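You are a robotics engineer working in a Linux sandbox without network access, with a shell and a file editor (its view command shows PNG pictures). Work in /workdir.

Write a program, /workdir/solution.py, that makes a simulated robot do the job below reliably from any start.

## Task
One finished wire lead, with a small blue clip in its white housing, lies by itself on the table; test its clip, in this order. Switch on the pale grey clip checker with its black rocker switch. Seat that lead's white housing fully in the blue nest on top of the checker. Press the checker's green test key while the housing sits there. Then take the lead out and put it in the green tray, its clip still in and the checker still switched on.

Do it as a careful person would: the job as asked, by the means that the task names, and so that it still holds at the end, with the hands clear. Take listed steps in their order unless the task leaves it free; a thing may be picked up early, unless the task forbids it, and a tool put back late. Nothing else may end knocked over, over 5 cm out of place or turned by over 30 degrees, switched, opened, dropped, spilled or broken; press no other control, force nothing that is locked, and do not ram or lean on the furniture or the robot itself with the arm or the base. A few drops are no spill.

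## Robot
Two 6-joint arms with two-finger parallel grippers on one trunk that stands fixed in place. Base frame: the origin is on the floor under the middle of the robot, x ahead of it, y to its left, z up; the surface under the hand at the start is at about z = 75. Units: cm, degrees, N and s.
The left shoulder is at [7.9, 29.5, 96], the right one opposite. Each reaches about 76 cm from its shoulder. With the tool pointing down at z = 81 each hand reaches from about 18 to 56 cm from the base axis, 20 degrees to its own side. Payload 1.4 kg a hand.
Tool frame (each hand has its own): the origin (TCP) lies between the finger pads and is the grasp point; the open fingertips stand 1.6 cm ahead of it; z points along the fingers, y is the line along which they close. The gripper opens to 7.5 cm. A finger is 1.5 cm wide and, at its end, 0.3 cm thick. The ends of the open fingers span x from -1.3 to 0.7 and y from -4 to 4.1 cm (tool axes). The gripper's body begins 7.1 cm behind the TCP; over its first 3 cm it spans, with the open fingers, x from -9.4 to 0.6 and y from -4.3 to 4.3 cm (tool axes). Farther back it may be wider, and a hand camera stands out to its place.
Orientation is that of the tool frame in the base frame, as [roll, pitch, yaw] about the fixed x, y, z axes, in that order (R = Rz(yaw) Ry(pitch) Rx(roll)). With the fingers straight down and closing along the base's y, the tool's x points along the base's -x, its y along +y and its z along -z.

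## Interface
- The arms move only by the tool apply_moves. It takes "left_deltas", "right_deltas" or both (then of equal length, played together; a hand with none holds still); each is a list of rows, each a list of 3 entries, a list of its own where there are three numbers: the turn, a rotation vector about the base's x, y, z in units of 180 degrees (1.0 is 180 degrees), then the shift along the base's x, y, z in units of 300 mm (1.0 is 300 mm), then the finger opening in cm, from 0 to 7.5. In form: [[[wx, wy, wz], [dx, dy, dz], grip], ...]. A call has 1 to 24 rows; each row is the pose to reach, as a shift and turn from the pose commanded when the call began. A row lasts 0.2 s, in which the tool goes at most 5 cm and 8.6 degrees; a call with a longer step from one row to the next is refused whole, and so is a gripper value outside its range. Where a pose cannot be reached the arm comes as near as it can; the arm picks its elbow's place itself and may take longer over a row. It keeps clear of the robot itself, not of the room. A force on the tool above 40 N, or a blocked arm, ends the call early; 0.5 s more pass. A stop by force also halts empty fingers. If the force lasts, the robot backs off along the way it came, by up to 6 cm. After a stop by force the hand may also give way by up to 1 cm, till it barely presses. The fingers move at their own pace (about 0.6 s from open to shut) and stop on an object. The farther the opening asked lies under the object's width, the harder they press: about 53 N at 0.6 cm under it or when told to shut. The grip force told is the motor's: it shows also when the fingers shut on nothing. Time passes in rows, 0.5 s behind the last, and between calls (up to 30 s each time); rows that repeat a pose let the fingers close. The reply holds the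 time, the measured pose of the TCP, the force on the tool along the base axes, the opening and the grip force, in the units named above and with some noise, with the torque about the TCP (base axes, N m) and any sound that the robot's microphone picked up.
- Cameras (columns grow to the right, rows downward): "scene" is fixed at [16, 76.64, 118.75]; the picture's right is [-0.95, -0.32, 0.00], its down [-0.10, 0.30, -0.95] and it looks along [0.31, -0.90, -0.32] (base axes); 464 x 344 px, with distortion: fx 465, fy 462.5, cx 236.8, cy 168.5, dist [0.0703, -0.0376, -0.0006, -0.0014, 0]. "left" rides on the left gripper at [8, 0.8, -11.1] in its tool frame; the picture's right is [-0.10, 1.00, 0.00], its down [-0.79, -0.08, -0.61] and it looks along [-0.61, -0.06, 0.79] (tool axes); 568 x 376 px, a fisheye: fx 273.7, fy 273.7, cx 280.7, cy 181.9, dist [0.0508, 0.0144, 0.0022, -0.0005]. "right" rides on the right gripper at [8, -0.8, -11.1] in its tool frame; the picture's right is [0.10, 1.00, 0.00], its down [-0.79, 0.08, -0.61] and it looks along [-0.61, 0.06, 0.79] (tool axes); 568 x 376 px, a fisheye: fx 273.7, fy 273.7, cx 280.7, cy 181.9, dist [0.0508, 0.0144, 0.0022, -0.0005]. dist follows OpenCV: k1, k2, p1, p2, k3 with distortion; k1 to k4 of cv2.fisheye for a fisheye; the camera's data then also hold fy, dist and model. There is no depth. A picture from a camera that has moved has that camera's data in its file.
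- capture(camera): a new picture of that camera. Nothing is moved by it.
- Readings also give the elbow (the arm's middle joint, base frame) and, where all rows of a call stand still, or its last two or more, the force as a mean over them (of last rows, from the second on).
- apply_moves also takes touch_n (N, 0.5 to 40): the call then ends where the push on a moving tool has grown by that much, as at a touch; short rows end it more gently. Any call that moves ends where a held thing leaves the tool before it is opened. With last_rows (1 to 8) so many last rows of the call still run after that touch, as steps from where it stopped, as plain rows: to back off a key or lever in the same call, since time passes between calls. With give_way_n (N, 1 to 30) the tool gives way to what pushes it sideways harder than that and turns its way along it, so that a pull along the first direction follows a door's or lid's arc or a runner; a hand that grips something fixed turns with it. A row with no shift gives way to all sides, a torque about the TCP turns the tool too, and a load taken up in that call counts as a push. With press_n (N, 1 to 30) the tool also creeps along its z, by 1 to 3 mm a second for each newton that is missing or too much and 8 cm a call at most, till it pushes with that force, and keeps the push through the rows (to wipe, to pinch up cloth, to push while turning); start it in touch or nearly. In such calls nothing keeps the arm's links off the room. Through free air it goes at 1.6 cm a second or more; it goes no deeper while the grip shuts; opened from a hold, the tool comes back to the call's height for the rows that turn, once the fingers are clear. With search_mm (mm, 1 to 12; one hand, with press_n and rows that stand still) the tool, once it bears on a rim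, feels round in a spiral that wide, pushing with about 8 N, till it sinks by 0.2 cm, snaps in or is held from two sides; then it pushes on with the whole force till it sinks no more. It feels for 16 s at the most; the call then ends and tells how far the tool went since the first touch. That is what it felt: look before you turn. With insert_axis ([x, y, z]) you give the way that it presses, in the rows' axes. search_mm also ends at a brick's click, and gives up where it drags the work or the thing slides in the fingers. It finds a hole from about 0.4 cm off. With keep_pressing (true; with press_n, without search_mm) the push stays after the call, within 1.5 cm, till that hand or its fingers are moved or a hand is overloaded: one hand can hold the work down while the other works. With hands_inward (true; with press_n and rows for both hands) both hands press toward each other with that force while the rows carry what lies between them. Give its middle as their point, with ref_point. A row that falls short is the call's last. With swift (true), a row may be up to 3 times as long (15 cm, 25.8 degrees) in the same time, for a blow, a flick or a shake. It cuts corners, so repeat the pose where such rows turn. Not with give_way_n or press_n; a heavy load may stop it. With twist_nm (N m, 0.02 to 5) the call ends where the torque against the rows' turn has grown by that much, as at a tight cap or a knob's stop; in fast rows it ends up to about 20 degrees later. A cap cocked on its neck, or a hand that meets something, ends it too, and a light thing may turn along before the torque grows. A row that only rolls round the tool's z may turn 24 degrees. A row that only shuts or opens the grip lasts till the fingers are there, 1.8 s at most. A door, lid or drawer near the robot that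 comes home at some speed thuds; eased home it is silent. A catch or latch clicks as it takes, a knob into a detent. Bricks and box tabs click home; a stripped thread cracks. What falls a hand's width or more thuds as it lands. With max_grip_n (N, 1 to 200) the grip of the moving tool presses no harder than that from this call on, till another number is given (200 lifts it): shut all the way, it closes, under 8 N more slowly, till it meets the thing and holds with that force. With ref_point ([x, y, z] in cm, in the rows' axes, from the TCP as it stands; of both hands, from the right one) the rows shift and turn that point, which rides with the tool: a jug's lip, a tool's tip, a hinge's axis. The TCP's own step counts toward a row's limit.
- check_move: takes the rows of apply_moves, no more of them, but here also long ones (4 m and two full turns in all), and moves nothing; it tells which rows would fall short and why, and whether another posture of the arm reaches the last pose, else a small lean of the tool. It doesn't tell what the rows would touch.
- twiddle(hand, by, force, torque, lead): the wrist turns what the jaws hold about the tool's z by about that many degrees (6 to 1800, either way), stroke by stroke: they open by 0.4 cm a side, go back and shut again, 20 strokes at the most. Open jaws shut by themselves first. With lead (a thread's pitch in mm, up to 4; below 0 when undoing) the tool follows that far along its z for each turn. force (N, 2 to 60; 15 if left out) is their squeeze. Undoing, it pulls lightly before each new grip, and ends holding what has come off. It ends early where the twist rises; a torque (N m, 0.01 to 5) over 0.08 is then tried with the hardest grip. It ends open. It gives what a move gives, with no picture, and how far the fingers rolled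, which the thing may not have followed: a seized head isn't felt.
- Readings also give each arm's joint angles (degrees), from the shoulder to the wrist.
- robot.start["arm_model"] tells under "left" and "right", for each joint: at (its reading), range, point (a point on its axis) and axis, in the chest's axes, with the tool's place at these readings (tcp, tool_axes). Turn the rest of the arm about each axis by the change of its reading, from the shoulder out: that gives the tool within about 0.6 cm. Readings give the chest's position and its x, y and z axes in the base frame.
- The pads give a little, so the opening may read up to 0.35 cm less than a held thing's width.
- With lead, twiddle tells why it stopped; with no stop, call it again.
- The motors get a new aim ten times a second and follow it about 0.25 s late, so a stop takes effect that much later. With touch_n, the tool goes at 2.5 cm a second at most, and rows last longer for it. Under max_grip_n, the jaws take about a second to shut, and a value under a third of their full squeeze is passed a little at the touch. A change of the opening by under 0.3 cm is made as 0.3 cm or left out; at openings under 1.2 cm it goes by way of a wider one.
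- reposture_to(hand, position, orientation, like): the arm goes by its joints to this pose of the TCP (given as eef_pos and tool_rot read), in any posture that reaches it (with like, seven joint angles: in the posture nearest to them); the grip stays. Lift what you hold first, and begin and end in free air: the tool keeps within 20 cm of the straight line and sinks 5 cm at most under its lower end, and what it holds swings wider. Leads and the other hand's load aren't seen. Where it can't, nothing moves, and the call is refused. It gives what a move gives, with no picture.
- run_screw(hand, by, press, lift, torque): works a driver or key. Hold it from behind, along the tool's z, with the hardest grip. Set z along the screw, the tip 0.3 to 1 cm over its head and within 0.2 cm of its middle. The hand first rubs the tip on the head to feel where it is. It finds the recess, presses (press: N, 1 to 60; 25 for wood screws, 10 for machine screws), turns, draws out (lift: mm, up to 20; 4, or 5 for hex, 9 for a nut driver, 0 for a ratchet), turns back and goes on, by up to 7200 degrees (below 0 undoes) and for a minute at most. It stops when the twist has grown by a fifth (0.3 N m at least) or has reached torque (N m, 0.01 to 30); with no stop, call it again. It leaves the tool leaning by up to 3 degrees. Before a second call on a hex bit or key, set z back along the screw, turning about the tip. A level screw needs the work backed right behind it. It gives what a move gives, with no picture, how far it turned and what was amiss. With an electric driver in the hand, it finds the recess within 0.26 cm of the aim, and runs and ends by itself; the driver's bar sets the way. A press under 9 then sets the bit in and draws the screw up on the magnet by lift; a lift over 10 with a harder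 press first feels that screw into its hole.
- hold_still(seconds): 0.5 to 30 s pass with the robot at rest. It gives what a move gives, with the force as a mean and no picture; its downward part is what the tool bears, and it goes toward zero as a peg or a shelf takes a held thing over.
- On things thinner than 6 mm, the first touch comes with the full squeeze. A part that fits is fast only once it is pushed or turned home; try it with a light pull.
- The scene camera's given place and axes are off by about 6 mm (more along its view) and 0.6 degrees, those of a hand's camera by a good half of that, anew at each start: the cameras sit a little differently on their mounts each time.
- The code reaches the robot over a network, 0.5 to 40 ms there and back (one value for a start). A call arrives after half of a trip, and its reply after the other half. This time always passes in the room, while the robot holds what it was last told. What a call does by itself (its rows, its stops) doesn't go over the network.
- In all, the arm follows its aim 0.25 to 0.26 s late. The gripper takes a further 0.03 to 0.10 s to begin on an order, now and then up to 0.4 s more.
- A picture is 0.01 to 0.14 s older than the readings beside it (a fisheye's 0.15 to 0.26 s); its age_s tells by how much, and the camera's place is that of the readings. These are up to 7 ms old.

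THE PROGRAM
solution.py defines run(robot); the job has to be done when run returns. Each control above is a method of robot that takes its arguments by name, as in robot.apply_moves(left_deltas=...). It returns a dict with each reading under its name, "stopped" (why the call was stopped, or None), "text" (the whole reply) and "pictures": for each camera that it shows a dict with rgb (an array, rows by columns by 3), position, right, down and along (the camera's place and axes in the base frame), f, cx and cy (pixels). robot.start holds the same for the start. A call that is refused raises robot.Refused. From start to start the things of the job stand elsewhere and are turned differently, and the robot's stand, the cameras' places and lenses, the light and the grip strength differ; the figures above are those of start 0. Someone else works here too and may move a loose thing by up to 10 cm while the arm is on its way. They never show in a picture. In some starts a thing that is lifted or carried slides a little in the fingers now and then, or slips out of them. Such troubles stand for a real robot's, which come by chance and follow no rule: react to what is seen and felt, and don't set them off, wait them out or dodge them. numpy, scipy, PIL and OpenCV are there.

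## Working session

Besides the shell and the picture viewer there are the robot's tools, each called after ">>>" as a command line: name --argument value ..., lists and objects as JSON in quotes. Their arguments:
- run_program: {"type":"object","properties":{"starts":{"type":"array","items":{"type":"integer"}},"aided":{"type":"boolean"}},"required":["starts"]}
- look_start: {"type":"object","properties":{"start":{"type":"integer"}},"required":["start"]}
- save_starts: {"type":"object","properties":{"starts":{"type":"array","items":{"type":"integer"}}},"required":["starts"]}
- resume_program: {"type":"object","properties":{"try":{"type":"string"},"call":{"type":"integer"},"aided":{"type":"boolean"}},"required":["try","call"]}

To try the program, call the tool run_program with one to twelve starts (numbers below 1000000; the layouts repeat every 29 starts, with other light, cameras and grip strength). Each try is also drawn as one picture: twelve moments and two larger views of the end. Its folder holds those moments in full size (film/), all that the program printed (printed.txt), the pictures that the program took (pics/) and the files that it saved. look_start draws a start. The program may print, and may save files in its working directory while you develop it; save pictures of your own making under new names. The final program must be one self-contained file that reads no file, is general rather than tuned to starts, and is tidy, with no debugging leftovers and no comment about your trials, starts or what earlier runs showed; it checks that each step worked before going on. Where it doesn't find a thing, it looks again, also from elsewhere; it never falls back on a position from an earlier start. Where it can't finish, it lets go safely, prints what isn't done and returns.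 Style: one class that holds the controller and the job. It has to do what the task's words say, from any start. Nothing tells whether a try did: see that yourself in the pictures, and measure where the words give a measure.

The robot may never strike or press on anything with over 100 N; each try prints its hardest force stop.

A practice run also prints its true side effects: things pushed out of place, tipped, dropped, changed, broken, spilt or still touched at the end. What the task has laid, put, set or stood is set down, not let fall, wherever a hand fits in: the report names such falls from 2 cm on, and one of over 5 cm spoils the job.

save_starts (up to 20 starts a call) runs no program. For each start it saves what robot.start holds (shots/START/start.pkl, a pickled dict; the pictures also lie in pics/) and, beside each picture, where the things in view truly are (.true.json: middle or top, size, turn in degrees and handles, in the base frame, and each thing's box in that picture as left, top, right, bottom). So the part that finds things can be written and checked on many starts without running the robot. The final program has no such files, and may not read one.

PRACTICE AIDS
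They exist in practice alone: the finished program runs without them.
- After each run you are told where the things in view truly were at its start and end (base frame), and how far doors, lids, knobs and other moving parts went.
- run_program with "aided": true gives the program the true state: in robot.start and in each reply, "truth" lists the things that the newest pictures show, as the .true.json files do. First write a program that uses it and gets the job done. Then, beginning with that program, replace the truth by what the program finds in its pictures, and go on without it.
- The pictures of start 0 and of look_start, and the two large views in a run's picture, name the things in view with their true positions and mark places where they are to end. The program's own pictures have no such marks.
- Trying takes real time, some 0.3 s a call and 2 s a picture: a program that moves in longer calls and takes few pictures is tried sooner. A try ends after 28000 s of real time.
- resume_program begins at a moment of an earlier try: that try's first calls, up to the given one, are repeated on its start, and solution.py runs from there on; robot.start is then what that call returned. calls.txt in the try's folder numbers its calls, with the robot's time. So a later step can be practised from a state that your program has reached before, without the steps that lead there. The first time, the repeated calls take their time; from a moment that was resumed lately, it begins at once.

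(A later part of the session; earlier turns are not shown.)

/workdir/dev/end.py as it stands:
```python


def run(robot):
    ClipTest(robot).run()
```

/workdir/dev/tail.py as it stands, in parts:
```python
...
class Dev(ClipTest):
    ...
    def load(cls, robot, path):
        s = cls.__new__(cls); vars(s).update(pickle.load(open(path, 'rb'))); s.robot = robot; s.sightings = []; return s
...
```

```bash
cd /workdir && python3 - <<'E'
import pickle,numpy as np
np.set_printoptions(precision=2,suppress=True,linewidth=200)
O=pickle.load(open('/tmp/still.pkl','rb'))
S=np.array([o[6] for o in O]); R=abs(np.array([o[7] for o in O])); T=np.array([o[5]-0.2*o[4] for o in O]); ok=np.isfinite(R).all(1)&np.isfinite(S).all(1); S,R,T=S[ok],R[ok],T[ok]
for j in range(6):
    print('joint',j,end=': ')
    for lo,hi in ((0,2),(2,3),(3,4),(4,5),(5,6),(6,7),(7,9),(9,14)):
        m=(S[:,j]>=lo)&(S[:,j]<hi)
        if m.sum()>2: print(f'{lo}-{hi} n{m.sum()} {np.percentile(R[m,j],90):.1f}/{R[m,j].max():.1f} |',end=' ')
    print()
E
```

```text
joint 0: 0-2 n1135 0.3/0.7 | 2-3 n151 0.4/0.6 | 3-4 n39 0.3/0.5 | 4-5 n92 0.3/0.5 | 5-6 n27 0.4/0.5 | 
joint 1: 0-2 n913 1.5/3.5 | 2-3 n304 1.1/1.5 | 3-4 n128 1.1/1.5 | 4-5 n55 1.0/1.3 | 5-6 n27 1.3/1.5 | 6-7 n11 1.2/1.5 | 7-9 n6 0.9/1.0 | 
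joint 2: 0-2 n836 0.8/1.7 | 2-3 n264 0.9/1.9 | 3-4 n154 1.0/1.7 | 4-5 n69 0.9/1.4 | 5-6 n34 1.0/1.5 | 6-7 n36 1.4/2.0 | 7-9 n26 1.3/2.2 | 9-14 n25 1.7/2.2 | 
joint 3: 0-2 n860 0.8/3.4 | 2-3 n196 0.8/1.4 | 3-4 n114 0.9/1.6 | 4-5 n108 0.8/1.4 | 5-6 n44 0.8/1.6 | 6-7 n45 0.7/1.3 | 7-9 n49 0.9/1.0 | 9-14 n28 1.0/1.3 | 
joint 4: 0-2 n1154 0.5/0.9 | 2-3 n148 0.6/1.0 | 3-4 n82 0.6/1.0 | 4-5 n26 0.6/0.7 | 5-6 n21 0.5/0.6 | 6-7 n13 0.6/0.7 | 
joint 5: 0-2 n700 0.5/0.8 | 2-3 n188 0.5/0.8 | 3-4 n137 0.5/0.8 | 4-5 n83 0.6/0.8 | 5-6 n255 0.5/0.9 | 6-7 n43 0.5/0.7 | 7-9 n38 0.7/1.0 | 
```

```bash
cd /workdir && ls && cat build.py && wc -l dev/*.py solution.py
```

```text
build.py
crop.py
dev
dist.py
dry.py
endpics.py
fits.py
kin.py
mont.py
notes_in.py
pics
plot.py
pv.py
runs
shots
solution.py
start0
summ.py
tab.py
tr.py
import sys
parts=['dev/core.py','dev/job.py']+(['dev/tail.py',sys.argv[1]] if len(sys.argv)>1 else ['dev/end.py'])
open('/workdir/solution.py','w').write(''.join(open('/workdir/'+p).read() for p in parts))
compile(open('/workdir/solution.py').read(),'s','exec')
   121 dev/ba.py
    35 dev/base0.py
    79 dev/base1.py
    17 dev/cal.py
    22 dev/cal2.py
    23 dev/cal3.py
   718 dev/core.py
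   590 dev/core_v1.py
   664 dev/core_v2.py
    21 dev/dry.py
    25 dev/e1.py
    17 dev/e2.py
    19 dev/e3.py
    19 dev/e4.py
    12 dev/e5.py
    19 dev/e6.py
    22 dev/e7.py
    21 dev/e8.py
    19 dev/e9.py
     4 dev/end.py
    39 dev/fing.py
     2 dev/full.py
    52 dev/inj.py
   559 dev/job.py
   239 dev/job_v1.py
   470 dev/job_v2.py
    19 dev/mkset.py
    20 dev/replay.py
    16 dev/t_a.py
     6 dev/t_b.py
     7 dev/t_c.py
    11 dev/t_chk.py
    11 dev/t_col.py
    26 dev/t_k.py
    19 dev/t_k2.py
    17 dev/t_kp.py
    24 dev/t_lay.py
    29 dev/t_lead.py
    27 dev/t_lying.py
    14 dev/t_lying2.py
    52 dev/t_lying3.py
     8 dev/t_lying4.py
    22 dev/t_nest.py
    10 dev/t_plan.py
    16 dev/t_plan2.py
    12 dev/t_plan3.py
    17 dev/t_r3.py
    21 dev/t_reach.py
    42 dev/t_sim.py
    11 dev/t_st.py
    24 dev/t_still.py
    18 dev/t_top.py
    15 dev/t_tray.py
    11 dev/t_tray2.py
    34 dev/t_tray3.py
    17 dev/t_tray4.py
     9 dev/t_tray5.py
    12 dev/t_tray6.py
    17 dev/t_wire.py
    83 dev/tail.py
    29 dev/util.py
    20 dev/v0.py
  1281 solution.py
  5855 total
```

```bash
cd /workdir && cat dev/core.py
```

```text
"""Tests the clip of the lone wire lead in the clip checker, then lays the lead in the green tray.

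Units are cm and degrees. A pose is a 4 x 4 matrix. The housing's frame has x toward its nose and y across its
width. The checker's frame has its origin in the middle of the nest's mouth, z up and the test key toward -x.
"""
from itertools import product
from types import SimpleNamespace

import cv2
import numpy as np
from scipy.optimize import least_squares
from scipy.spatial.transform import Rotation

HANDS = ("left", "right")
MOST_STEPS, MOST_TROUBLES = 40, 9
TABLE = 75.0
TABLE_AREA = (15, 80), (-40, 40)
SEARCH_PLACES = [(x, y) for x in (58, 38) for y in (0, 18, -18)]

HOUSING = np.array([1.2, 0.55, 0.4])  # half sizes, as for all boxes below
BODY_AT, BODY = np.array([0, 0, -0.06]), np.array([1.2, 0.55, 0.34])  # the housing without its latch
CLIP_AT, CLIP = np.array([-1.325, 0, 0.1]), np.array([0.125, 0.42, 0.17])
NOSE, WIRE_END = np.array([1.2, 0, 0]), np.array([-13.8, 1.4, 0])
TRAY, TRAY_WALL, TRAY_FLOOR = np.array([8.3, 4.25, 1.3]), 0.25, -0.9
NEST_HEIGHT, NEST_DEPTH, DECK = 5.7, 1.3, -1.645
NEST, MOUTH = np.array([1.49, 1.59, -DECK / 2]), np.array([0.475, 0.615])
CASE_AT, CASE = np.array([-1.22, -3.16, (DECK - NEST_HEIGHT) / 2]), np.array([4.97, 6.46, (DECK + NEST_HEIGHT) / 2])
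KEY_TOP, KEY_RADIUS = np.array([-3.9, -3.2, -0.8]), 0.8
ROCKER_AT, ROCKER, ROCKER_TILT = np.array([-3.9, 0.61, DECK]), np.array([0.684, 1.087, 0.537]), 12.0
LAMPS = {"no clip": (-1.75, -5.0, -1.57), "pass": (-0.28, -5.0, -1.57), "power": (1.19, -5.0, -1.57)}
LAMP_RADIUS = 0.3

TIP_Z, TIP_FRONT, TIP_BACK = 1.6, 0.59, -0.52  # the end of a finger, in the tool's frame
WRIST_TO_TCP, WRIST_LINK, FOREARM_BEND = np.array([4.4, 0.0, 16.63]), 7.4, 13.76
HULL = np.array([(x, y, z) for x, z in ((0.6, 1.6), (0.6, -7.1), (-9.4, -7.1)) for y in (-4.4, 4.4)]
                + [(9.5, 0, -10), (9.5, 0, -12.3)])  # corners of the open gripper and of its camera
FINGERTIP = np.array([TIP_FRONT, 0, TIP_Z])
WIDE_OPEN, AJAR, SLACK = 7.5, 2.8, 2.0
EMPTY, EDGEWISE, OVERFULL = 0.35, 0.8, 1.5  # openings that tell what shut fingers hold
FINGERS = np.array([(x, side * (SLACK / 2 + 0.3 + 0.2 * back), TIP_Z - back) for back in np.arange(0, 6, 0.25)
                    for side in (-1, 1) for x in (TIP_FRONT, TIP_BACK - 0.88 * back)])
PLAY = np.array([0.18, 0.7, 0.45, 0.4, 0.33, 0.3])  # degrees by which friction holds each joint short of its aim
STIFFNESS = np.array([8000, 8000, 8000, 1000, 1000, 1000])  # of the joints, in N cm a radian
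JOINTS = [0, 1, 3, 4, 5, 6]  # the third of the seven readings belongs to no joint
X, Y, Z = np.eye(3)


# ---------------------------------------------------------------- geometry

def unit(v):
    return v / np.linalg.norm(v, axis=-1, keepdims=True)


def turn(axis, degrees):
    """The rotation matrix about the x (0), y (1) or z (2) axis."""
    c, s = np.cos(np.radians(degrees)), np.sin(np.radians(degrees))
    i, j = (axis + 1) % 3, (axis + 2) % 3
    matrix = np.eye(3)
    matrix[i, i], matrix[i, j], matrix[j, i], matrix[j, j] = c, -s, s, c
    return matrix


def pose(position=(0, 0, 0), rotation=np.eye(3)):
    matrix = np.eye(4)
    matrix[:3, :3], matrix[:3, 3] = rotation, position
    return matrix


def inverse(frame):
    return pose(-frame[:3, 3] @ frame[:3, :3], frame[:3, :3].T)


def place(frame, points):
    return np.asarray(points, float) @ frame[:3, :3].T + frame[:3, 3]


def shifted(frame, shift):
    return pose(frame[:3, 3] + shift, frame[:3, :3])


def nudged(frame, step):
    """The frame after a shift (step[:3]) and a turn (step[3:]) along its own axes."""
    return frame @ pose(step[:3], cv2.Rodrigues(np.radians(step[3:]))[0])


def difference(frame, other):
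    """The step that nudges one frame into the other."""
    between = inverse(frame) @ other
    return np.r_[between[:3, 3], Rotation.from_matrix(between[:3, :3]).as_rotvec(degrees=True)]


def heading(vector):
    return np.degrees(np.arctan2(vector[1], vector[0]))


def level(frame, height=None):
    return pose((*frame[:2, 3], frame[2, 3] if height is None else height), turn(2, heading(frame[:3, 0])))


def first(results):
    return next((result for result in results if result is not None), None)


def facing(tilt, yaw):
    """The tool's rotation when it is raised from straight down by tilt, toward yaw, its camera underneath."""
    return turn(2, yaw) @ turn(1, 180 - tilt)


FLIP = pose(rotation=turn(0, 180))


# ---------------------------------------------------------------- kinematics

def read_arm(start, hand):
    """An arm's build and state. Its offsets, shift and mount stand for the errors of its readings."""
    model = start["arm_model"][hand]
    points = np.array(model["point"]) + start["chest position"]
    arm = SimpleNamespace(
        name=hand, side=1 if hand == "left" else -1, base=np.r_[points[0, :2], points[1, 2]],
        shoulder=np.linalg.norm(points[1, :2] - points[0, :2]), upper=np.linalg.norm(points[3] - points[1]),
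        fore=np.linalg.norm(points[4] - points[3]), limits=np.array(model["range"])[JOINTS],
        offsets=np.zeros(6), shift=np.zeros(3), mount=read_mount(start, hand), mount_share=0.0,
        opening=start[hand + "_gripper_width"], grip=WIDE_OPEN, load=np.zeros(6), held=None, parked=False)
    arm.q = arm.aim = read_joints(arm, start)
    return arm


def forward(arm, q):
    pitches = np.radians([q[1], q[1] + q[2] - FOREARM_BEND, q[1] + q[2] + q[3]])
    links = np.array([arm.upper, arm.fore, WRIST_LINK])
    swing = turn(2, -arm.side * q[0])
    wrist = swing @ [arm.shoulder + links @ np.sin(pitches), 0, links @ np.cos(pitches)]
    rotation = swing @ turn(1, q[1] + q[2] + q[3]) @ turn(0, arm.side * (90 - q[4])) @ turn(2, -arm.side * q[5])
    return pose(arm.base + wrist + rotation @ WRIST_TO_TCP, rotation)


def backward(arm, tool):
    """The joint angles for a pose of the tool; NaN where the arm is too short."""
    wrist = place(tool, -WRIST_TO_TCP) - arm.base
    swing = heading(wrist)
    m = turn(2, -swing) @ tool[:3, :3]
    pitch = np.arctan2(m[0, 2], m[2, 2]) % (2 * np.pi)
    lean, roll = np.degrees([np.arcsin(np.clip(-m[1, 2], -1, 1)), np.arctan2(m[1, 0], m[1, 1])])
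    out = np.hypot(*wrist[:2]) - arm.shoulder - WRIST_LINK * np.sin(pitch)
    up = wrist[2] - WRIST_LINK * np.cos(pitch)
    cosine = (out ** 2 + up ** 2 - arm.upper ** 2 - arm.fore ** 2) / (2 * arm.upper * arm.fore)
    if abs(cosine) > 1:
        return np.full(6, np.nan)
    bend = np.arccos(cosine)
    shoulder = np.degrees(np.arctan2(out, up) - np.arctan2(arm.fore * np.sin(bend), arm.upper + arm.fore * cosine))
    elbow = np.degrees(bend) + FOREARM_BEND
    return np.array([-arm.side * swing, shoulder, elbow, np.degrees(pitch) - shoulder - elbow,
                     90 - arm.side * lean, -arm.side * roll])


def tool_pose(arm, q):
    """Where the tool truly is at these readings."""
    return shifted(forward(arm, q + arm.offsets), arm.shift)


def joints_for(arm, tool):
    return backward(arm, shifted(tool, -arm.shift)) - arm.offsets


def jacobian(arm, q, point=(0, 0, 0)):
    """Shift of a point of the tool and turn of the tool, along the base's axes, for a degree of each joint."""
    tool = forward(arm, q) @ pose(point)
    steps = np.array([difference(tool, forward(arm, q + 0.01 * joint) @ pose(point)) for joint in np.eye(6)]) / 0.01
    return np.kron(np.eye(2), tool[:3, :3]) @ steps.T


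def read_joints(arm, reply):
    """The joint angles, which are read to a tenth of a degree, made finer by the reading of the tool's place."""
    q = np.array(reply[arm.name + "_joint angles"])[JOINTS]
    slopes = jacobian(arm, q)[:3]
    miss = reply[arm.name + "_eef_pos"] - forward(arm, q)[:3, 3]
    return q + slopes.T @ np.linalg.solve(slopes @ slopes.T + 0.2 * np.eye(3), miss)


def parking(arm):
    return pose(arm.base + (22, 2 * arm.side, 2), facing(0, 0))


def lowest(tool):
    return place(tool, HULL)[:, 2].min()


def joint_room(arm, q):
    """Degrees left to the nearest joint limit or to a stretched elbow; below zero where q cannot be taken."""
    if np.isnan(q).any():
        return -1.0
    return min((q - arm.limits[:, 0]).min(), (arm.limits[:, 1] - q).min(), (q[2] - FOREARM_BEND - 8) / 2)


# ---------------------------------------------------------------- cameras

def read_tool(reply, hand):
    return pose(reply[hand + "_eef_pos"], Rotation.from_euler("xyz", reply[hand + "_tool_rot"], degrees=True).as_matrix())


def read_mount(start, hand):
    """The pose of a hand's camera on its gripper, as the robot gives it."""
    picture = start["pictures"][hand]
    u, _, w = np.linalg.svd(np.array([picture["right"], picture["down"], picture["along"]], float).T)
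    return inverse(read_tool(start, hand)) @ pose(picture["position"], u @ w)


def read_view(picture, arm):
    """A hand camera's picture in linear and in log light, with its lens and the arm's state when it was taken."""
    linear = (np.asarray(picture["rgb"], np.float32) / 255) ** 2.2
    return SimpleNamespace(
        linear=linear, log=np.log(cv2.GaussianBlur(linear, (0, 0), 0.8) + 0.004), size=np.array(linear.shape[1::-1]),
        focal=np.array([picture["f"], picture.get("fy", picture["f"])]), middle=np.array([picture["cx"], picture["cy"]]),
        lens=np.r_[np.asarray(picture["dist"], float)[::-1], 1.0], arm=arm, q=arm.q, opening=arm.opening)


def camera_pose(view):
    return tool_pose(view.arm, view.q) @ view.arm.mount


def project(view, points):
    """Pixels of points in the camera's frame."""
    radius = np.hypot(points[..., 0], points[..., 1]) + 1e-9
    theta = np.arctan2(radius, points[..., 2])
    scale = theta * np.polyval(view.lens, np.minimum(theta, 1.6) ** 2) / radius
    return points[..., :2] * scale[..., None] * view.focal + view.middle


def in_picture(view, pixels, margin=3):
    return np.all((pixels >= margin) & (pixels < view.size - margin), axis=-1)


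def sample(image, pixels, how=cv2.INTER_LINEAR):
    return cv2.remap(image, pixels.astype(np.float32), None, how, borderMode=cv2.BORDER_REPLICATE)


def gripper_mask(view):
    """Where the camera's own gripper covers the picture."""
    mask = np.zeros(view.size[::-1], np.uint8)
    half, to_camera = view.opening / 2, inverse(view.arm.mount)
    pieces = [[(x, y, z) for x in (-9, 1.2) for y in (-5.5, 0, 5.5) for z in (-6.0, -9)]]
    for side in (-1, 1):
        pieces.append([(x, side * (half + out), z) for x, out, z in (
            (0.7, -0.1, 1.7), (0.7, 0.45, 1.7), (-0.6, -0.1, 1.7), (-4.5, -0.1, -2.5), (-8, -0.1, -6),
            (0.8, -0.1, -6), (0.8, 2.2, -6))])
    for piece in pieces:
        cv2.fillConvexPoly(mask, cv2.convexHull(project(view, place(to_camera, piece)).round().astype(np.int32)), 1)
    mask[int(project(view, place(to_camera, [0, 0, -6.5]))[1]):] = 1
    return mask


def top_view(view, height, step, area=TABLE_AREA):
    """The picture laid on a level plane: its points, their log colours and which of them the camera sees."""
    xs, ys = (np.arange(low, high, step) for low, high in area)
    points = np.stack(np.broadcast_arrays(xs[None], ys[:, None], height), -1)
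    pixels = project(view, place(inverse(camera_pose(view)), points))
    seen = in_picture(view, pixels) & (sample(gripper_mask(view), pixels, cv2.INTER_NEAREST) == 0)
    return points, sample(view.log, pixels), seen


# ---------------------------------------------------------------- outlines
# An outline is what an eye sees of a thing's edges, in the thing's frame: an array of rows that hold a point, the
# outward direction there, and the mix of red, green and blue that grows in that direction, or ANY change of colour.

ANY = (0, 0, 0)


def outline(points, outward, mix):
    points = np.reshape(points, (-1, 3))
    return np.hstack([points, np.reshape(outward, (-1, 3)), np.tile(np.asarray(mix, float), (len(points), 1))])


def edge_outline(eye, start, end, inside, mix, count, span=(0.15, 0.85)):
    start, end = np.asarray(start, float), np.asarray(end, float)
    points = start + np.linspace(*span, count)[:, None] * (end - start)
    outward = unit(np.cross(end - start, points - eye))
    return outline(points, outward * np.sign(((points - inside) * outward).sum(1))[:, None], mix)


def box_outline(eye, frame, half, bevel, mix, count, standing=False):
    """The silhouette of a box with rounded edges; a standing box has sharp edges at its foot."""
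    eye, parts = place(inverse(frame), eye), [np.zeros((0, 9))]
    for along, sign_a, sign_b in product(range(3), (-1, 1), (-1, 1)):
        a, b = (along + 1) % 3, (along + 2) % 3
        if (sign_a * eye[a] > half[a]) == (sign_b * eye[b] > half[b]):
            continue
        corner = np.zeros(3)
        corner[[a, b]] = sign_a, sign_b
        radius = 0 if standing and corner[2] < 0 else bevel
        middle, reach = corner * (half - radius), np.eye(3)[along] * (half[along] - bevel)
        part = edge_outline(eye, middle - reach, middle + reach, middle - corner, mix, count, (0.1, 0.9))
        parts.append(outline(place(frame, part[:, :3] + radius * part[:, 3:6]), part[:, 3:6] @ frame[:3, :3].T, mix))
    return np.vstack(parts)


def face_outline(eye, half, height, mix, counts):
    """The four edges of a level rectangle."""
    corners = [(sx * half[0], sy * half[1], height) for sx, sy in ((1, -1), (1, 1), (-1, 1), (-1, -1))]
    return np.vstack([edge_outline(eye, corners[i], corners[(i + 1) % 4], height * Z, mix, counts[i % 2], (0.2, 0.8))
                      for i in range(4)])


def key_outline(eye):
    parts = []
    for side, height, bevel in ((0, KEY_TOP[2], 0.12), (180, DECK, 0.0)):
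        around = np.radians(heading(KEY_TOP - eye) + side + np.linspace(-77, 77, 10))
        radial = np.c_[np.cos(around), np.sin(around), 0 * around]
        points = np.r_[KEY_TOP[:2], height - bevel] + (KEY_RADIUS - bevel) * radial
        outward = unit(np.cross(np.cross(Z, radial), points - eye))
        outward *= np.sign((outward * (radial + (Z if bevel else -Z))).sum(1))[:, None]
        parts.append(outline(points + bevel * outward, outward, (1, 0, 0)))
    return np.vstack(parts)


def lamp_outline(eye, middle):
    across = unit(np.cross(middle - eye, Z))
    around = np.linspace(0, 2 * np.pi, 8, endpoint=False)[:, None]
    outward = np.cos(around) * across + np.sin(around) * np.cross(unit(middle - eye), across)
    return outline(middle + LAMP_RADIUS * outward, outward, (0, 0, 1))


def behind_box(eye, points, frame, half):
    """Which points a box hides from the eye."""
    eye, points = place(inverse(frame), eye), place(inverse(frame), points)
    way = points - eye + 1e-9
    first, second = (-half - eye) / way, (half - eye) / way
    enter = np.minimum(first, second).max(1)
    return (enter < np.maximum(first, second).min(1)) & (enter < 0.995)


def checker_outline(eye, lit):
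    rocker = pose(ROCKER_AT, turn(0, ROCKER_TILT if "power" in lit else -ROCKER_TILT))
    nest = pose((0, 0, DECK / 2))
    case = box_outline(eye, pose(CASE_AT), CASE, 0.47, (0, 0, -1), 14)
< truncated lines 335-424 >
...frame)
            slopes = np.array([misses(nudged(frame, 1e-3 * axis)) - miss for axis in np.eye(6)]) / 1e-3
            weights = (1 + (miss / (0.35 * reach)) ** 2) ** -2 / 0.5 ** 2
            information = (slopes * weights) @ slopes.T + stiffness
            pull = stiffness @ difference(frame, prior) - slopes @ (weights * miss)
            frame = nudged(frame, np.linalg.solve(information, pull))
        share = np.sum(np.abs(misses(frame)) < 0.7) / len(edges)
    return SimpleNamespace(pose=frame, covariance=np.linalg.inv(information), share=share)


def fit_standing(view, guess, shape, reach, yaws, play, reaches):
    """Fits a thing that stands level near the guess, its height uncertain by play. Gives its pose and its share."""
    camera = camera_pose(view)
    start = camera @ match_outline(view, inverse(camera) @ guess, shape, reach, yaws=yaws)
    sight = start[:3, 3] - camera[:3, 3]
    start = shifted(start, sight * (guess[2, 3] - start[2, 3]) / sight[2])
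    fit = fit_outline(view, inverse(camera), shape, start, [2, 2, play, 0.4, 0.4, 12], reaches)
    return level(fit.pose), fit.share


def fit_mount(view, mount):
    """Where the camera truly sits on its gripper, from the fingertips in its picture."""
    def shape(eye):
        return finger_outline(eye, view.opening)

    rough = match_outline(view, inverse(mount), shape, 20, depths=(-0.8, -0.4, 0, 0.4, 0.8), masked=False)
    fit = fit_outline(view, pose(), shape, rough, [0.5] * 3 + [0.01, 0.01, 0.2], (3, 2, 1.5), masked=False)
    return inverse(fit.pose), fit.share


# ---------------------------------------------------------------- finding things

def grid(xs, ys):
    return np.array(list(product(xs, ys)), float)


def match_pattern(view, height, step, contrasts, yaws, needed=1.0):
    """Scores a pattern at every place of a level plane; gives the places, the best scores and their yaws.

    A contrast holds points inside, points outside, and the mix of log colours by which they differ by about 1. The
    weakest contrast counts. Of each set of points the needed share must be in view."""
    points, colours, seen = top_view(view, height, step)
    pad = int(max(np.linalg.norm(np.vstack(c[:2]), axis=1).max() for c in contrasts) / step) + 2
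    maps = [np.pad(np.where(seen, colours @ np.float32(mix) + 1j, 0).astype(np.complex64), pad) for *_, mix in contrasts]
    best, best_yaw = np.zeros(seen.shape), np.zeros(seen.shape)
    for yaw in yaws:
        def mean(image, spots):
            cells = pad + np.rint(spots @ turn(2, yaw)[:2, :2].T / step).astype(int)
            total = sum(image[row:row + seen.shape[0], col:col + seen.shape[1]] for col, row in cells)
            return total.real / np.where(total.imag >= needed * len(spots), total.imag, np.nan)

        score = np.min([mean(image, inside) - mean(image, outside) for image, (inside, outside, _) in zip(maps, contrasts)], 0)
        best_yaw[score > best] = yaw
        best = np.fmax(best, score)
    return points, best, best_yaw


def peaks(points, scores, yaws, least, apart, count):
    """The level poses at the highest scores."""
    scores = scores.copy()
    for _ in range(count):
        at = np.unravel_index(scores.argmax(), scores.shape)
        if scores[at] < least:
            return
        scores[np.linalg.norm(points - points[at], axis=2) < apart] = 0
        yield pose(points[at], turn(2, yaws[at]))


def fit_checker(view, guess, lit, rough):
    """The checker's pose in the camera, from a rough or a close guess in the base frame; None if it isn't there."""
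    def shape(eye):
        return checker_outline(eye, lit)

    start = inverse(camera_pose(view)) @ guess
    depths = np.linalg.norm(start[:3, 3]) * np.array((-0.08, -0.04, 0, 0.04, 0.08) if rough else (-0.02, 0, 0.02))
    start = match_outline(view, start, shape, 18 if rough else 10, depths, range(-20, 21, 5) if rough else (0,))
    fit = fit_outline(view, pose(), shape, start, [2] * 3 + [5] * 3, (4, 3, 2, 1.5))
    return fit if fit.share > 0.6 else None


def lit_lamps(view, checker):
    """The lamps that are not darker than the deck beside them."""
    to_camera = inverse(camera_pose(view)) @ checker
    lamps = np.array(list(LAMPS.values())) + 0.12 * Z
    own, deck = (sample(view.log, project(view, place(to_camera, points))[None])[0].max(1) for points in (lamps, lamps + 1.2 * Y))
    return {name for name, light in zip(LAMPS, own) if light > np.median(deck) - 0.1}


def spot_checker(view):
    """Rough poses at which a green key and a blue nest stand on a pale deck."""
    key, nest = grid([KEY_TOP[0]], [KEY_TOP[1]]), grid((-0.8, 0.8), (-0.8, 0.8))
    deck = np.array([(-3.9, -1.5), (-3.9, -4.9), (-1.9, -3.2), (0.5, -3.4), (-4.5, -7)])
    contrasts = [(key, deck, (-0.8, 0.8, 0)), (nest, deck, (-1, 0, 1)), (deck, nest, (0.7, 0, 0))]
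    found = match_pattern(view, TABLE + NEST_HEIGHT - 0.7, 0.3, contrasts, range(0, 360, 10))
    return [shifted(spot, 0.7 * Z) for spot in peaks(*found, 0.4, 3, 3)]


def spot_housings(view):
    """Rough poses of white housings that lie by themselves, near enough to be made out; each comes both ways round."""
    height, body = TABLE + 0.6, grid((-0.7, 0, 0.7), [0])
    beside = [grid((-0.7, 0, 0.7), [y]) for y in (-1.3, 1.3)] + [grid([x], (-0.4, 0.4)) for x in (-2.1, 2.1)]
    contrasts = [(body, side, (0, 0, 1)) for side in beside] + [(body, np.vstack(beside[:2]), (-1, 0.5, 1))]
    points, scores, yaws = match_pattern(view, height, 0.15, contrasts, range(0, 180, 10))
    scores[np.linalg.norm(points - camera_pose(view)[:3, 3], axis=2) > 45] = 0
    _, colours, seen = top_view(view, height, 0.15)
    blue, tint = colours[..., 2], colours[..., 2] - colours[..., 0]
    for spot in peaks(points, scores, yaws, 0.4, 2, 6):
        distance = np.linalg.norm(points - spot[:3, 3], axis=2)
        own = distance < 0.4
        white = seen & (blue > blue[own].mean() - 0.5) & (abs(tint - tint[own].mean()) < 0.3)
        if white[(distance > 2.2) & (distance < 4)].mean() < 0.03:
            yield from (spot, spot @ pose(rotation=turn(2, 180)))


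def housing_outline(eye):
    """The housing's silhouette and its rear edge; from the latch's side also the clip, which the wires hide below."""
    body = box_outline(eye, pose(BODY_AT), BODY, 0.02, ANY, 10)
    corners = BODY_AT + BODY * [(-1, side * 0.8, np.sign(eye[2])) for side in (-1, 1)]
    rear = edge_outline(eye, *corners, corners.mean(0) + X, (-1, 0, 1) if eye[2] > 0 else ANY, 10)
    clip = box_outline(eye, pose(CLIP_AT), CLIP, 0.02, (1, 0, -1), 6)
    clip = clip[~behind_box(eye, clip[:, :3], pose(BODY_AT), BODY) & (clip[:, 0] < -BODY[0] - 0.05) & (eye[2] > 0)]
    return np.vstack([body[body[:, 0] > 0.05 - BODY[0]], rear, clip])


def body_outline(eye):
    return box_outline(eye, pose(), BODY, 0.02, ANY, 10)


def colours_at(view, frame, xs, ys, z):
    """The log colours on a level grid of a frame, a row for each y."""
    points = [[(x, y, z) for x in xs] for y in ys]
    return sample(view.log, project(view, place(inverse(camera_pose(view)) @ frame, points)))


def blueness(view, frame, xs, z):
    """The greatest excess of blue over red among some places along a frame's x."""
    return (colours_at(view, frame, xs, (-0.2, 0, 0.2), z) @ (-1, 0, 1)).mean(0).max()


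def shows_clip(view, housing):
    """Whether a housing's rear end is bluer than its middle and its nose; from afar the clip blurs into the table."""
    ends = np.linspace(1.0, 1.75, 6)
    margin = np.interp(np.linalg.norm(housing[:3, 3] - camera_pose(view)[:3, 3]), (20, 32), (0.9, 0.25))
    return blueness(view, housing, -ends, 0.2) > blueness(view, housing, [0, *ends], 0.2) + margin


def shows_wire(view, housing):
    """Whether a yellow streak leads away from a housing's rear end, straight or bent."""
    rears = [housing @ pose(-NOSE, turn(2, bend)) for bend in range(-40, 41, 10)]
    across = np.array([colours_at(view, rear, np.linspace(-0.8, -2, 7), np.linspace(-0.9, 0.9, 13), -0.1) for rear in rears])
    yellow = across.mean(2) @ (0, 1, -1)
    return np.any(yellow[:, 3:-3].max(1) > yellow[:, [0, -1]].max(1) + 0.1)


def fit_lying_housing(view, guesses, table, reach, yaws):
    """The pose of the lead's housing near one of the guesses, or None. Lying latch down, it hides its clip."""
    for shape, guess in product((housing_outline, body_outline), guesses):
        housing, share = fit_standing(view, level(guess, table + HOUSING[2]), shape, reach, yaws, 0.05, (3, 2, 1.5))
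        if share > 0.35 and shows_wire(view, housing):
            if shows_clip(view, housing):
                return housing
            if shape is body_outline:
                return housing @ FLIP
    return None


def nest_is_filled(view, checker):
    """Whether something far less blue than the nest's front stands in its mouth."""
    mouth, front = (blueness(view, checker, [x], z) for x, z in ((-HOUSING[2], 0.2), (-NEST[0], -0.5)))
    return mouth < front - 0.5


def fit_held_housing(view, guess, reach):
    """The pose of a housing that fingers hold near the guess; None if there is none."""
    to_camera = inverse(camera_pose(view))
    start = camera_pose(view) @ match_outline(view, to_camera @ guess, housing_outline, reach, masked=False)
    fit = fit_outline(view, to_camera, housing_outline, start, [0.5] * 3 + [1] * 3, (3, 2, 1.5), guess, masked=False)
    return fit.pose if fit.share > 0.5 else None


def tray_outline(eye):
    """The tray's silhouette without its upright corners, which are rounded off."""
    edges = box_outline(eye, pose(), TRAY, 0.25, (1, -1, 0), 12)
    return edges[abs(edges[:, 2]) > TRAY[2] - 0.25]


def fit_tray(view, guess):
    """The pose of the green tray's middle, if it stands near the guess."""
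    tray, share = fit_standing(view, level(guess, TABLE + TRAY[2]), tray_outline, 24, range(-8, 9, 2), 0.1, (5, 3, 2))
    return tray if share > 0.3 else None


def find_tray(view):
    """The pose of the green tray's middle; None if too little of it is in view."""
    long, short, green = (-6, -3, 0, 3, 6), (-2.5, 0, 2.5), (-1, 1, 0)
    walls = [(grid(long, [3.2 * side]), grid(long, [6 * side]), green) for side in (-1, 1)]
    walls.append((grid((-7.2, 7.2), short), grid((-10, 10), short), green))
    spots = peaks(*match_pattern(view, TABLE + TRAY[2], 0.3, walls, range(0, 180, 4), 0.5), 0.5, 5, 2)
    return first(fit_tray(view, spot) for spot in spots)


def find_filled_tray(view):
    """The pose of the green tray's middle, if something white is seen through its opening."""
    tray = find_tray(view)
    if tray is None:
        return None
    points, colours, seen = top_view(view, TABLE + 2 * TRAY[2], 0.1, tray[:2, 3:] + (-10, 10))
    inside = seen & np.all(abs(place(inverse(tray), points)[..., :2]) < TRAY[:2] - 0.6, axis=2)
    white = inside & np.all(colours - np.median(colours[inside], axis=0) > (1.0, 0.3, 0.5), axis=2)
    return tray if cv2.erode(white.astype(np.uint8), np.ones((6, 6))).any() else None


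# ---------------------------------------------------------------- grips, as poses of the tool on the housing

SEATED = pose((0, 0, HOUSING[0] - NEST_DEPTH), turn(1, 90))  # in the checker's frame: nose down, latch at its mark
LEANING, UPRIGHT = (7, 9), (0, 0)
ROCKING = (8, 0), (16, 0), (-8, 0), (-16, 0)
NOSE_TILT = 15
EASY_LAYING = 40


def entering(side, corner, lean):
    """The housing's pose in the checker's frame as it leans, forward and sideways, on a corner of its nose.

    The corner's place counts from the corner of the mouth that it is to find."""
    signs = np.array([1, side, 1])
    tilt = turn(1, lean[0]) @ turn(0, -side * lean[1])
    return pose(signs * (np.r_[MOUTH, 0] + corner), tilt @ SEATED[:3, :3]) @ pose(-signs * HOUSING)


def grip_at(corner, rotation):
    """The tool's pose with the front corner of its fingertips at a point."""
    return pose(corner - rotation @ (TIP_FRONT, 0, TIP_Z), rotation)


def nose_grip(tilt):
    """On the nose half, from the latch's side."""
    return grip_at((0.2 + 0.65 * np.tan(np.radians(tilt)), 0, -HOUSING[2]), facing(tilt, 0))


def reversed_nose_grip(tilt):
    """On the nose half, from the latch's side, with the camera over the nose."""
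    return grip_at((1.25, 0, -HOUSING[2]), facing(tilt, 180))


def rear_grip(tilt=60):
    """On the rear end, from the side opposite the latch; with the nose down the tool is raised by tilt."""
    return grip_at((-0.35, 0, 0.25), turn(1, -90) @ facing(tilt, 0))


def on_nose(held):
    return place(inverse(held), TIP_Z * Z)[0] > 0


def can_pass(held):
    """Whether the fingers leave room for a second pair; those of a reversed nose grip slope over the rear half."""
    return not on_nose(held) or held[0, 0] < 0


def second_grip(held):
    """The grip for the other hand: on the half and from the side that the first hand leaves free."""
    grip = rear_grip() if on_nose(held) else reversed_nose_grip(NOSE_TILT)
    return grip if grip[2, 2] * held[2, 2] < 0 else FLIP @ grip


def layings(held):
    """Costs and poses of the tool, in a tray's frame, with the housing on the floor and the gripper clear of the tray.

    The wire best falls inside from a lead that is let go flat, unrolled, along the diagonal and close to the wall."""
    chord, room = turn(2, heading(NOSE - WIRE_END)).T, TRAY[:2] - TRAY_WALL - (0, 0.4)
    for rise, roll, skew in product(range(-15, 80, 5), range(-180, 180, 15), range(-14, 15, 7)):
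        nose = pose((room[0] - 0.4) * X, turn(1, rise) @ turn(0, roll) @ chord)
        housing = pose(rotation=turn(2, skew)) @ nose @ pose(-NOSE)
        tool = housing @ inverse(held)
        under_housing, under_fingers = housing[2, 3] - abs(housing[2, :3]) @ HOUSING, place(tool, FINGERS)[:, 2].min()
        tool = shifted(tool, (TRAY_FLOOR - min(under_housing, under_fingers)) * Z)
        if under_fingers > under_housing - 0.7 and place(tool, HULL[2:])[:, 2].min() > TRAY[2] + 1.5:
            inside = np.array([point[:2] for point in place(tool, FINGERS) if point[2] < TRAY[2] + 0.4] + [(0, 0)])
            away = np.minimum(room - inside.max(0), 0) + np.maximum(-room - inside.min(0), 0)
            cost = max(rise, -rise / 2) + 80 * np.sin(np.radians(roll)) ** 2 + (14 - abs(skew)) / 2 + abs(away) @ (50, 10)
            yield cost, shifted(tool, (*away, 0))


def centred(held):
    """A housing's pose in the tool's frame once the fingers have squared it between them."""
    nose = unit(held[:3, 0] * (1, 0, 1))
    across = Y * np.sign(held[1, 1])
    return pose(held[:3, 3] * (1, 0, 1), np.c_[nose, across, np.cross(nose, across)])


def viewpoint(arm, target, distance, slant, yaw, roll=0):
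    """The tool's pose from which its camera sees a point clear of the fingers; slant counts from straight down."""
    sight = facing(slant, yaw) @ turn(2, roll)
    rotation = sight @ turn(1, 22)
    return pose(target - distance * sight[:, 2] - rotation @ arm.mount[:3, 3], rotation)
```

```bash
cd /workdir && sed -n 330,428p dev/core.py
```

```text
def checker_outline(eye, lit):
    rocker = pose(ROCKER_AT, turn(0, ROCKER_TILT if "power" in lit else -ROCKER_TILT))
    nest = pose((0, 0, DECK / 2))
    case = box_outline(eye, pose(CASE_AT), CASE, 0.47, (0, 0, -1), 14)
    parts = [np.vstack([box_outline(eye, nest, NEST, 0.04, (1, 0, 0), 8, standing=True),
                        face_outline(eye, MOUTH, 0, (0, 0.5, 0.5), (5, 5))[:20 if eye[2] > 3 else 0]]),
             key_outline(eye), box_outline(eye, rocker, ROCKER, 0.12, (0.3, 0.4, 0.3), 5),
             np.vstack([lamp_outline(eye, np.array(middle)) for name, middle in LAMPS.items() if name not in lit])]
    parts = [part[part[:, 2] > DECK - 0.02] for part in parts] + [case[case[:, 2] > 0.5 - NEST_HEIGHT]]
    solids = [(nest, NEST + 0.1), (pose(KEY_TOP - 0.45 * Z), np.array([0.8, 0.8, 0.55])), (rocker, ROCKER + 0.1)]
    for i, (frame, half) in enumerate(solids):
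        parts = [part if k == i else part[~behind_box(eye, part[:, :3], frame, half)] for k, part in enumerate(parts)]
    return np.vstack(parts)


def finger_outline(eye, opening):
    parts, mix = [], (0.3, 0.4, 0.3)
    for side in (-1, 1):
        y = side * opening / 2
        front, back, outer = (TIP_FRONT, y, TIP_Z), (TIP_BACK, y, TIP_Z), (TIP_FRONT, y + side * 0.3, TIP_Z)
        inside = np.array([0, y + side * 0.4, 0])
        parts += [edge_outline(eye, front, outer, inside, mix, 3, (0.35, 0.65)),
                  edge_outline(eye, front, back, inside, mix, 4, (0.3, 0.8)),
                  edge_outline(eye, back, (TIP_BACK - 1.32, y, 0.1), inside, mix, 6, (0.2, 1.0)),
                  edge_outline(eye, outer, (TIP_FRONT + 0.05, y + side * 0.747, -1.2), inside, mix, 8, (0.15, 0.9))]
    return np.vstack(parts)


def draw_outline(view, in_camera, shape, masked):
    """The edges of a thing that are in the picture, with their pixels and their outward directions there."""
    edges = shape(inverse(in_camera)[:3, 3])
    pixels = project(view, place(in_camera, edges[:, :3]))
    normals = unit(project(view, place(in_camera, edges[:, :3] + 0.02 * edges[:, 3:6])) - pixels)
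    keep = in_picture(view, pixels)
    if masked and len(edges):
        keep &= sample(gripper_mask(view), pixels[None], cv2.INTER_NEAREST)[0] == 0
    return edges[keep], pixels[keep], normals[keep]


def match_outline(view, guess, shape, reach, depths=(0,), yaws=(0,), masked=True):
    """Slides an outline over the picture; gives the thing's pose in the camera where the contrast fits best."""
    best, stride = (-np.inf, guess), 1 if reach <= 12 else 2
    shifts = np.array(list(product(range(-reach, reach + 1, stride), repeat=2)))
    for depth, yaw in product(depths, yaws):
        trial = shifted(guess, depth * unit(guess[:3, 3])) @ pose(rotation=turn(2, yaw))
        edges, pixels, normals = draw_outline(view, trial, shape, masked)
        if len(edges) < 8:
            continue
        spots = pixels + shifts[:, None]
        change = sample(view.log, spots + 1.5 * normals) - sample(view.log, spots - 1.5 * normals)
        either = np.tanh(np.linalg.norm(change, axis=2) / 0.6) * np.where(change.sum(2) < 0, 0.6, 0.4)
        rise = np.where(edges[:, 6:].any(1), (change * edges[:, 6:]).sum(2), either)
        scores = np.clip(rise, -0.4, 0.6).mean(1)
        if scores.max() > best[0]:
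            near = project(view, trial[:3, 3] + 0.01 * np.eye(3)) - project(view, trial[:3, 3])
            best = scores.max(), shifted(trial, 0.01 * np.linalg.pinv(near.T) @ shifts[scores.argmax()])
    return best[1]


def find_edges(view, edges, pixels, normals, reach):
    """Along each normal, the offset of the steepest rise, and whether there is a clear one."""
    steps = np.arange(-reach - 1, reach + 1.01, 0.25)
    line = pixels[:, None] + steps[:, None] * normals[:, None]
    colours = sum(sample(view.linear, line + k * (normals[:, ::-1] * (1, -1))[:, None], cv2.INTER_CUBIC) for k in (-1, 0, 1))
    inner, outer = colours[:, :len(steps) // 3].mean(1) + 0.01, colours[:, -len(steps) // 3:].mean(1) + 0.01
    mix = np.where(edges[:, 6:].any(1, keepdims=True), edges[:, 6:], unit((outer - inner + 1e-6) / (outer + inner) ** 2))
    profile = (colours * mix[:, None]).sum(2)
    hue = mix.sum(1) == 0  # such an edge is not to be mistaken for a shadow's
    profile[hue] /= colours[hue].sum(2) + 0.1
    rise = profile[:, 4:] - profile[:, :-4]
    rows, peak = np.arange(len(edges)), rise[:, 2:-2].argmax(1) + 2
    before, top, after = rise[rows, peak - 2], rise[rows, peak], rise[rows, peak + 2]
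    offsets = steps[peak + 2] + 0.25 * (after - before) / np.maximum(2 * top - before - after, 1e-6)
    return offsets, (top >= np.maximum(before, after)) & (top > 0.05 * np.abs(profile).mean(1) + 0.002)


def fit_outline(view, to_camera, shape, guess, spread, reaches, prior=None, masked=True):
    """Fits a thing's pose, in the frame that to_camera starts from, to its edges in a picture.

    shape gives the thing's outline for an eye; spread says how far the pose may lie from the prior. Gives the pose,
    its covariance and the share of the outline that was found."""
    frame, prior, stiffness = guess, guess if prior is None else prior, np.diag(1 / np.square(spread))
    information, share = stiffness, 0.0
    for reach in reaches:
        edges, pixels, normals = draw_outline(view, to_camera @ frame, shape, masked)
        if len(edges) < 8:
            break
        offsets, clear = find_edges(view, edges, pixels, normals, reach)

        def misses(trial):
            return (((project(view, place(to_camera @ trial, edges[:, :3])) - pixels) * normals).sum(1) - offsets)[clear]

        for _ in range(3):
            miss = misses(frame)
            slopes = np.array([misses(nudged(frame, 1e-3 * axis)) - miss for axis in np.eye(6)]) / 1e-3
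            weights = (1 + (miss / (0.35 * reach)) ** 2) ** -2 / 0.5 ** 2
            information = (slopes * weights) @ slopes.T + stiffness
            pull = stiffness @ difference(frame, prior) - slopes @ (weights * miss)
```

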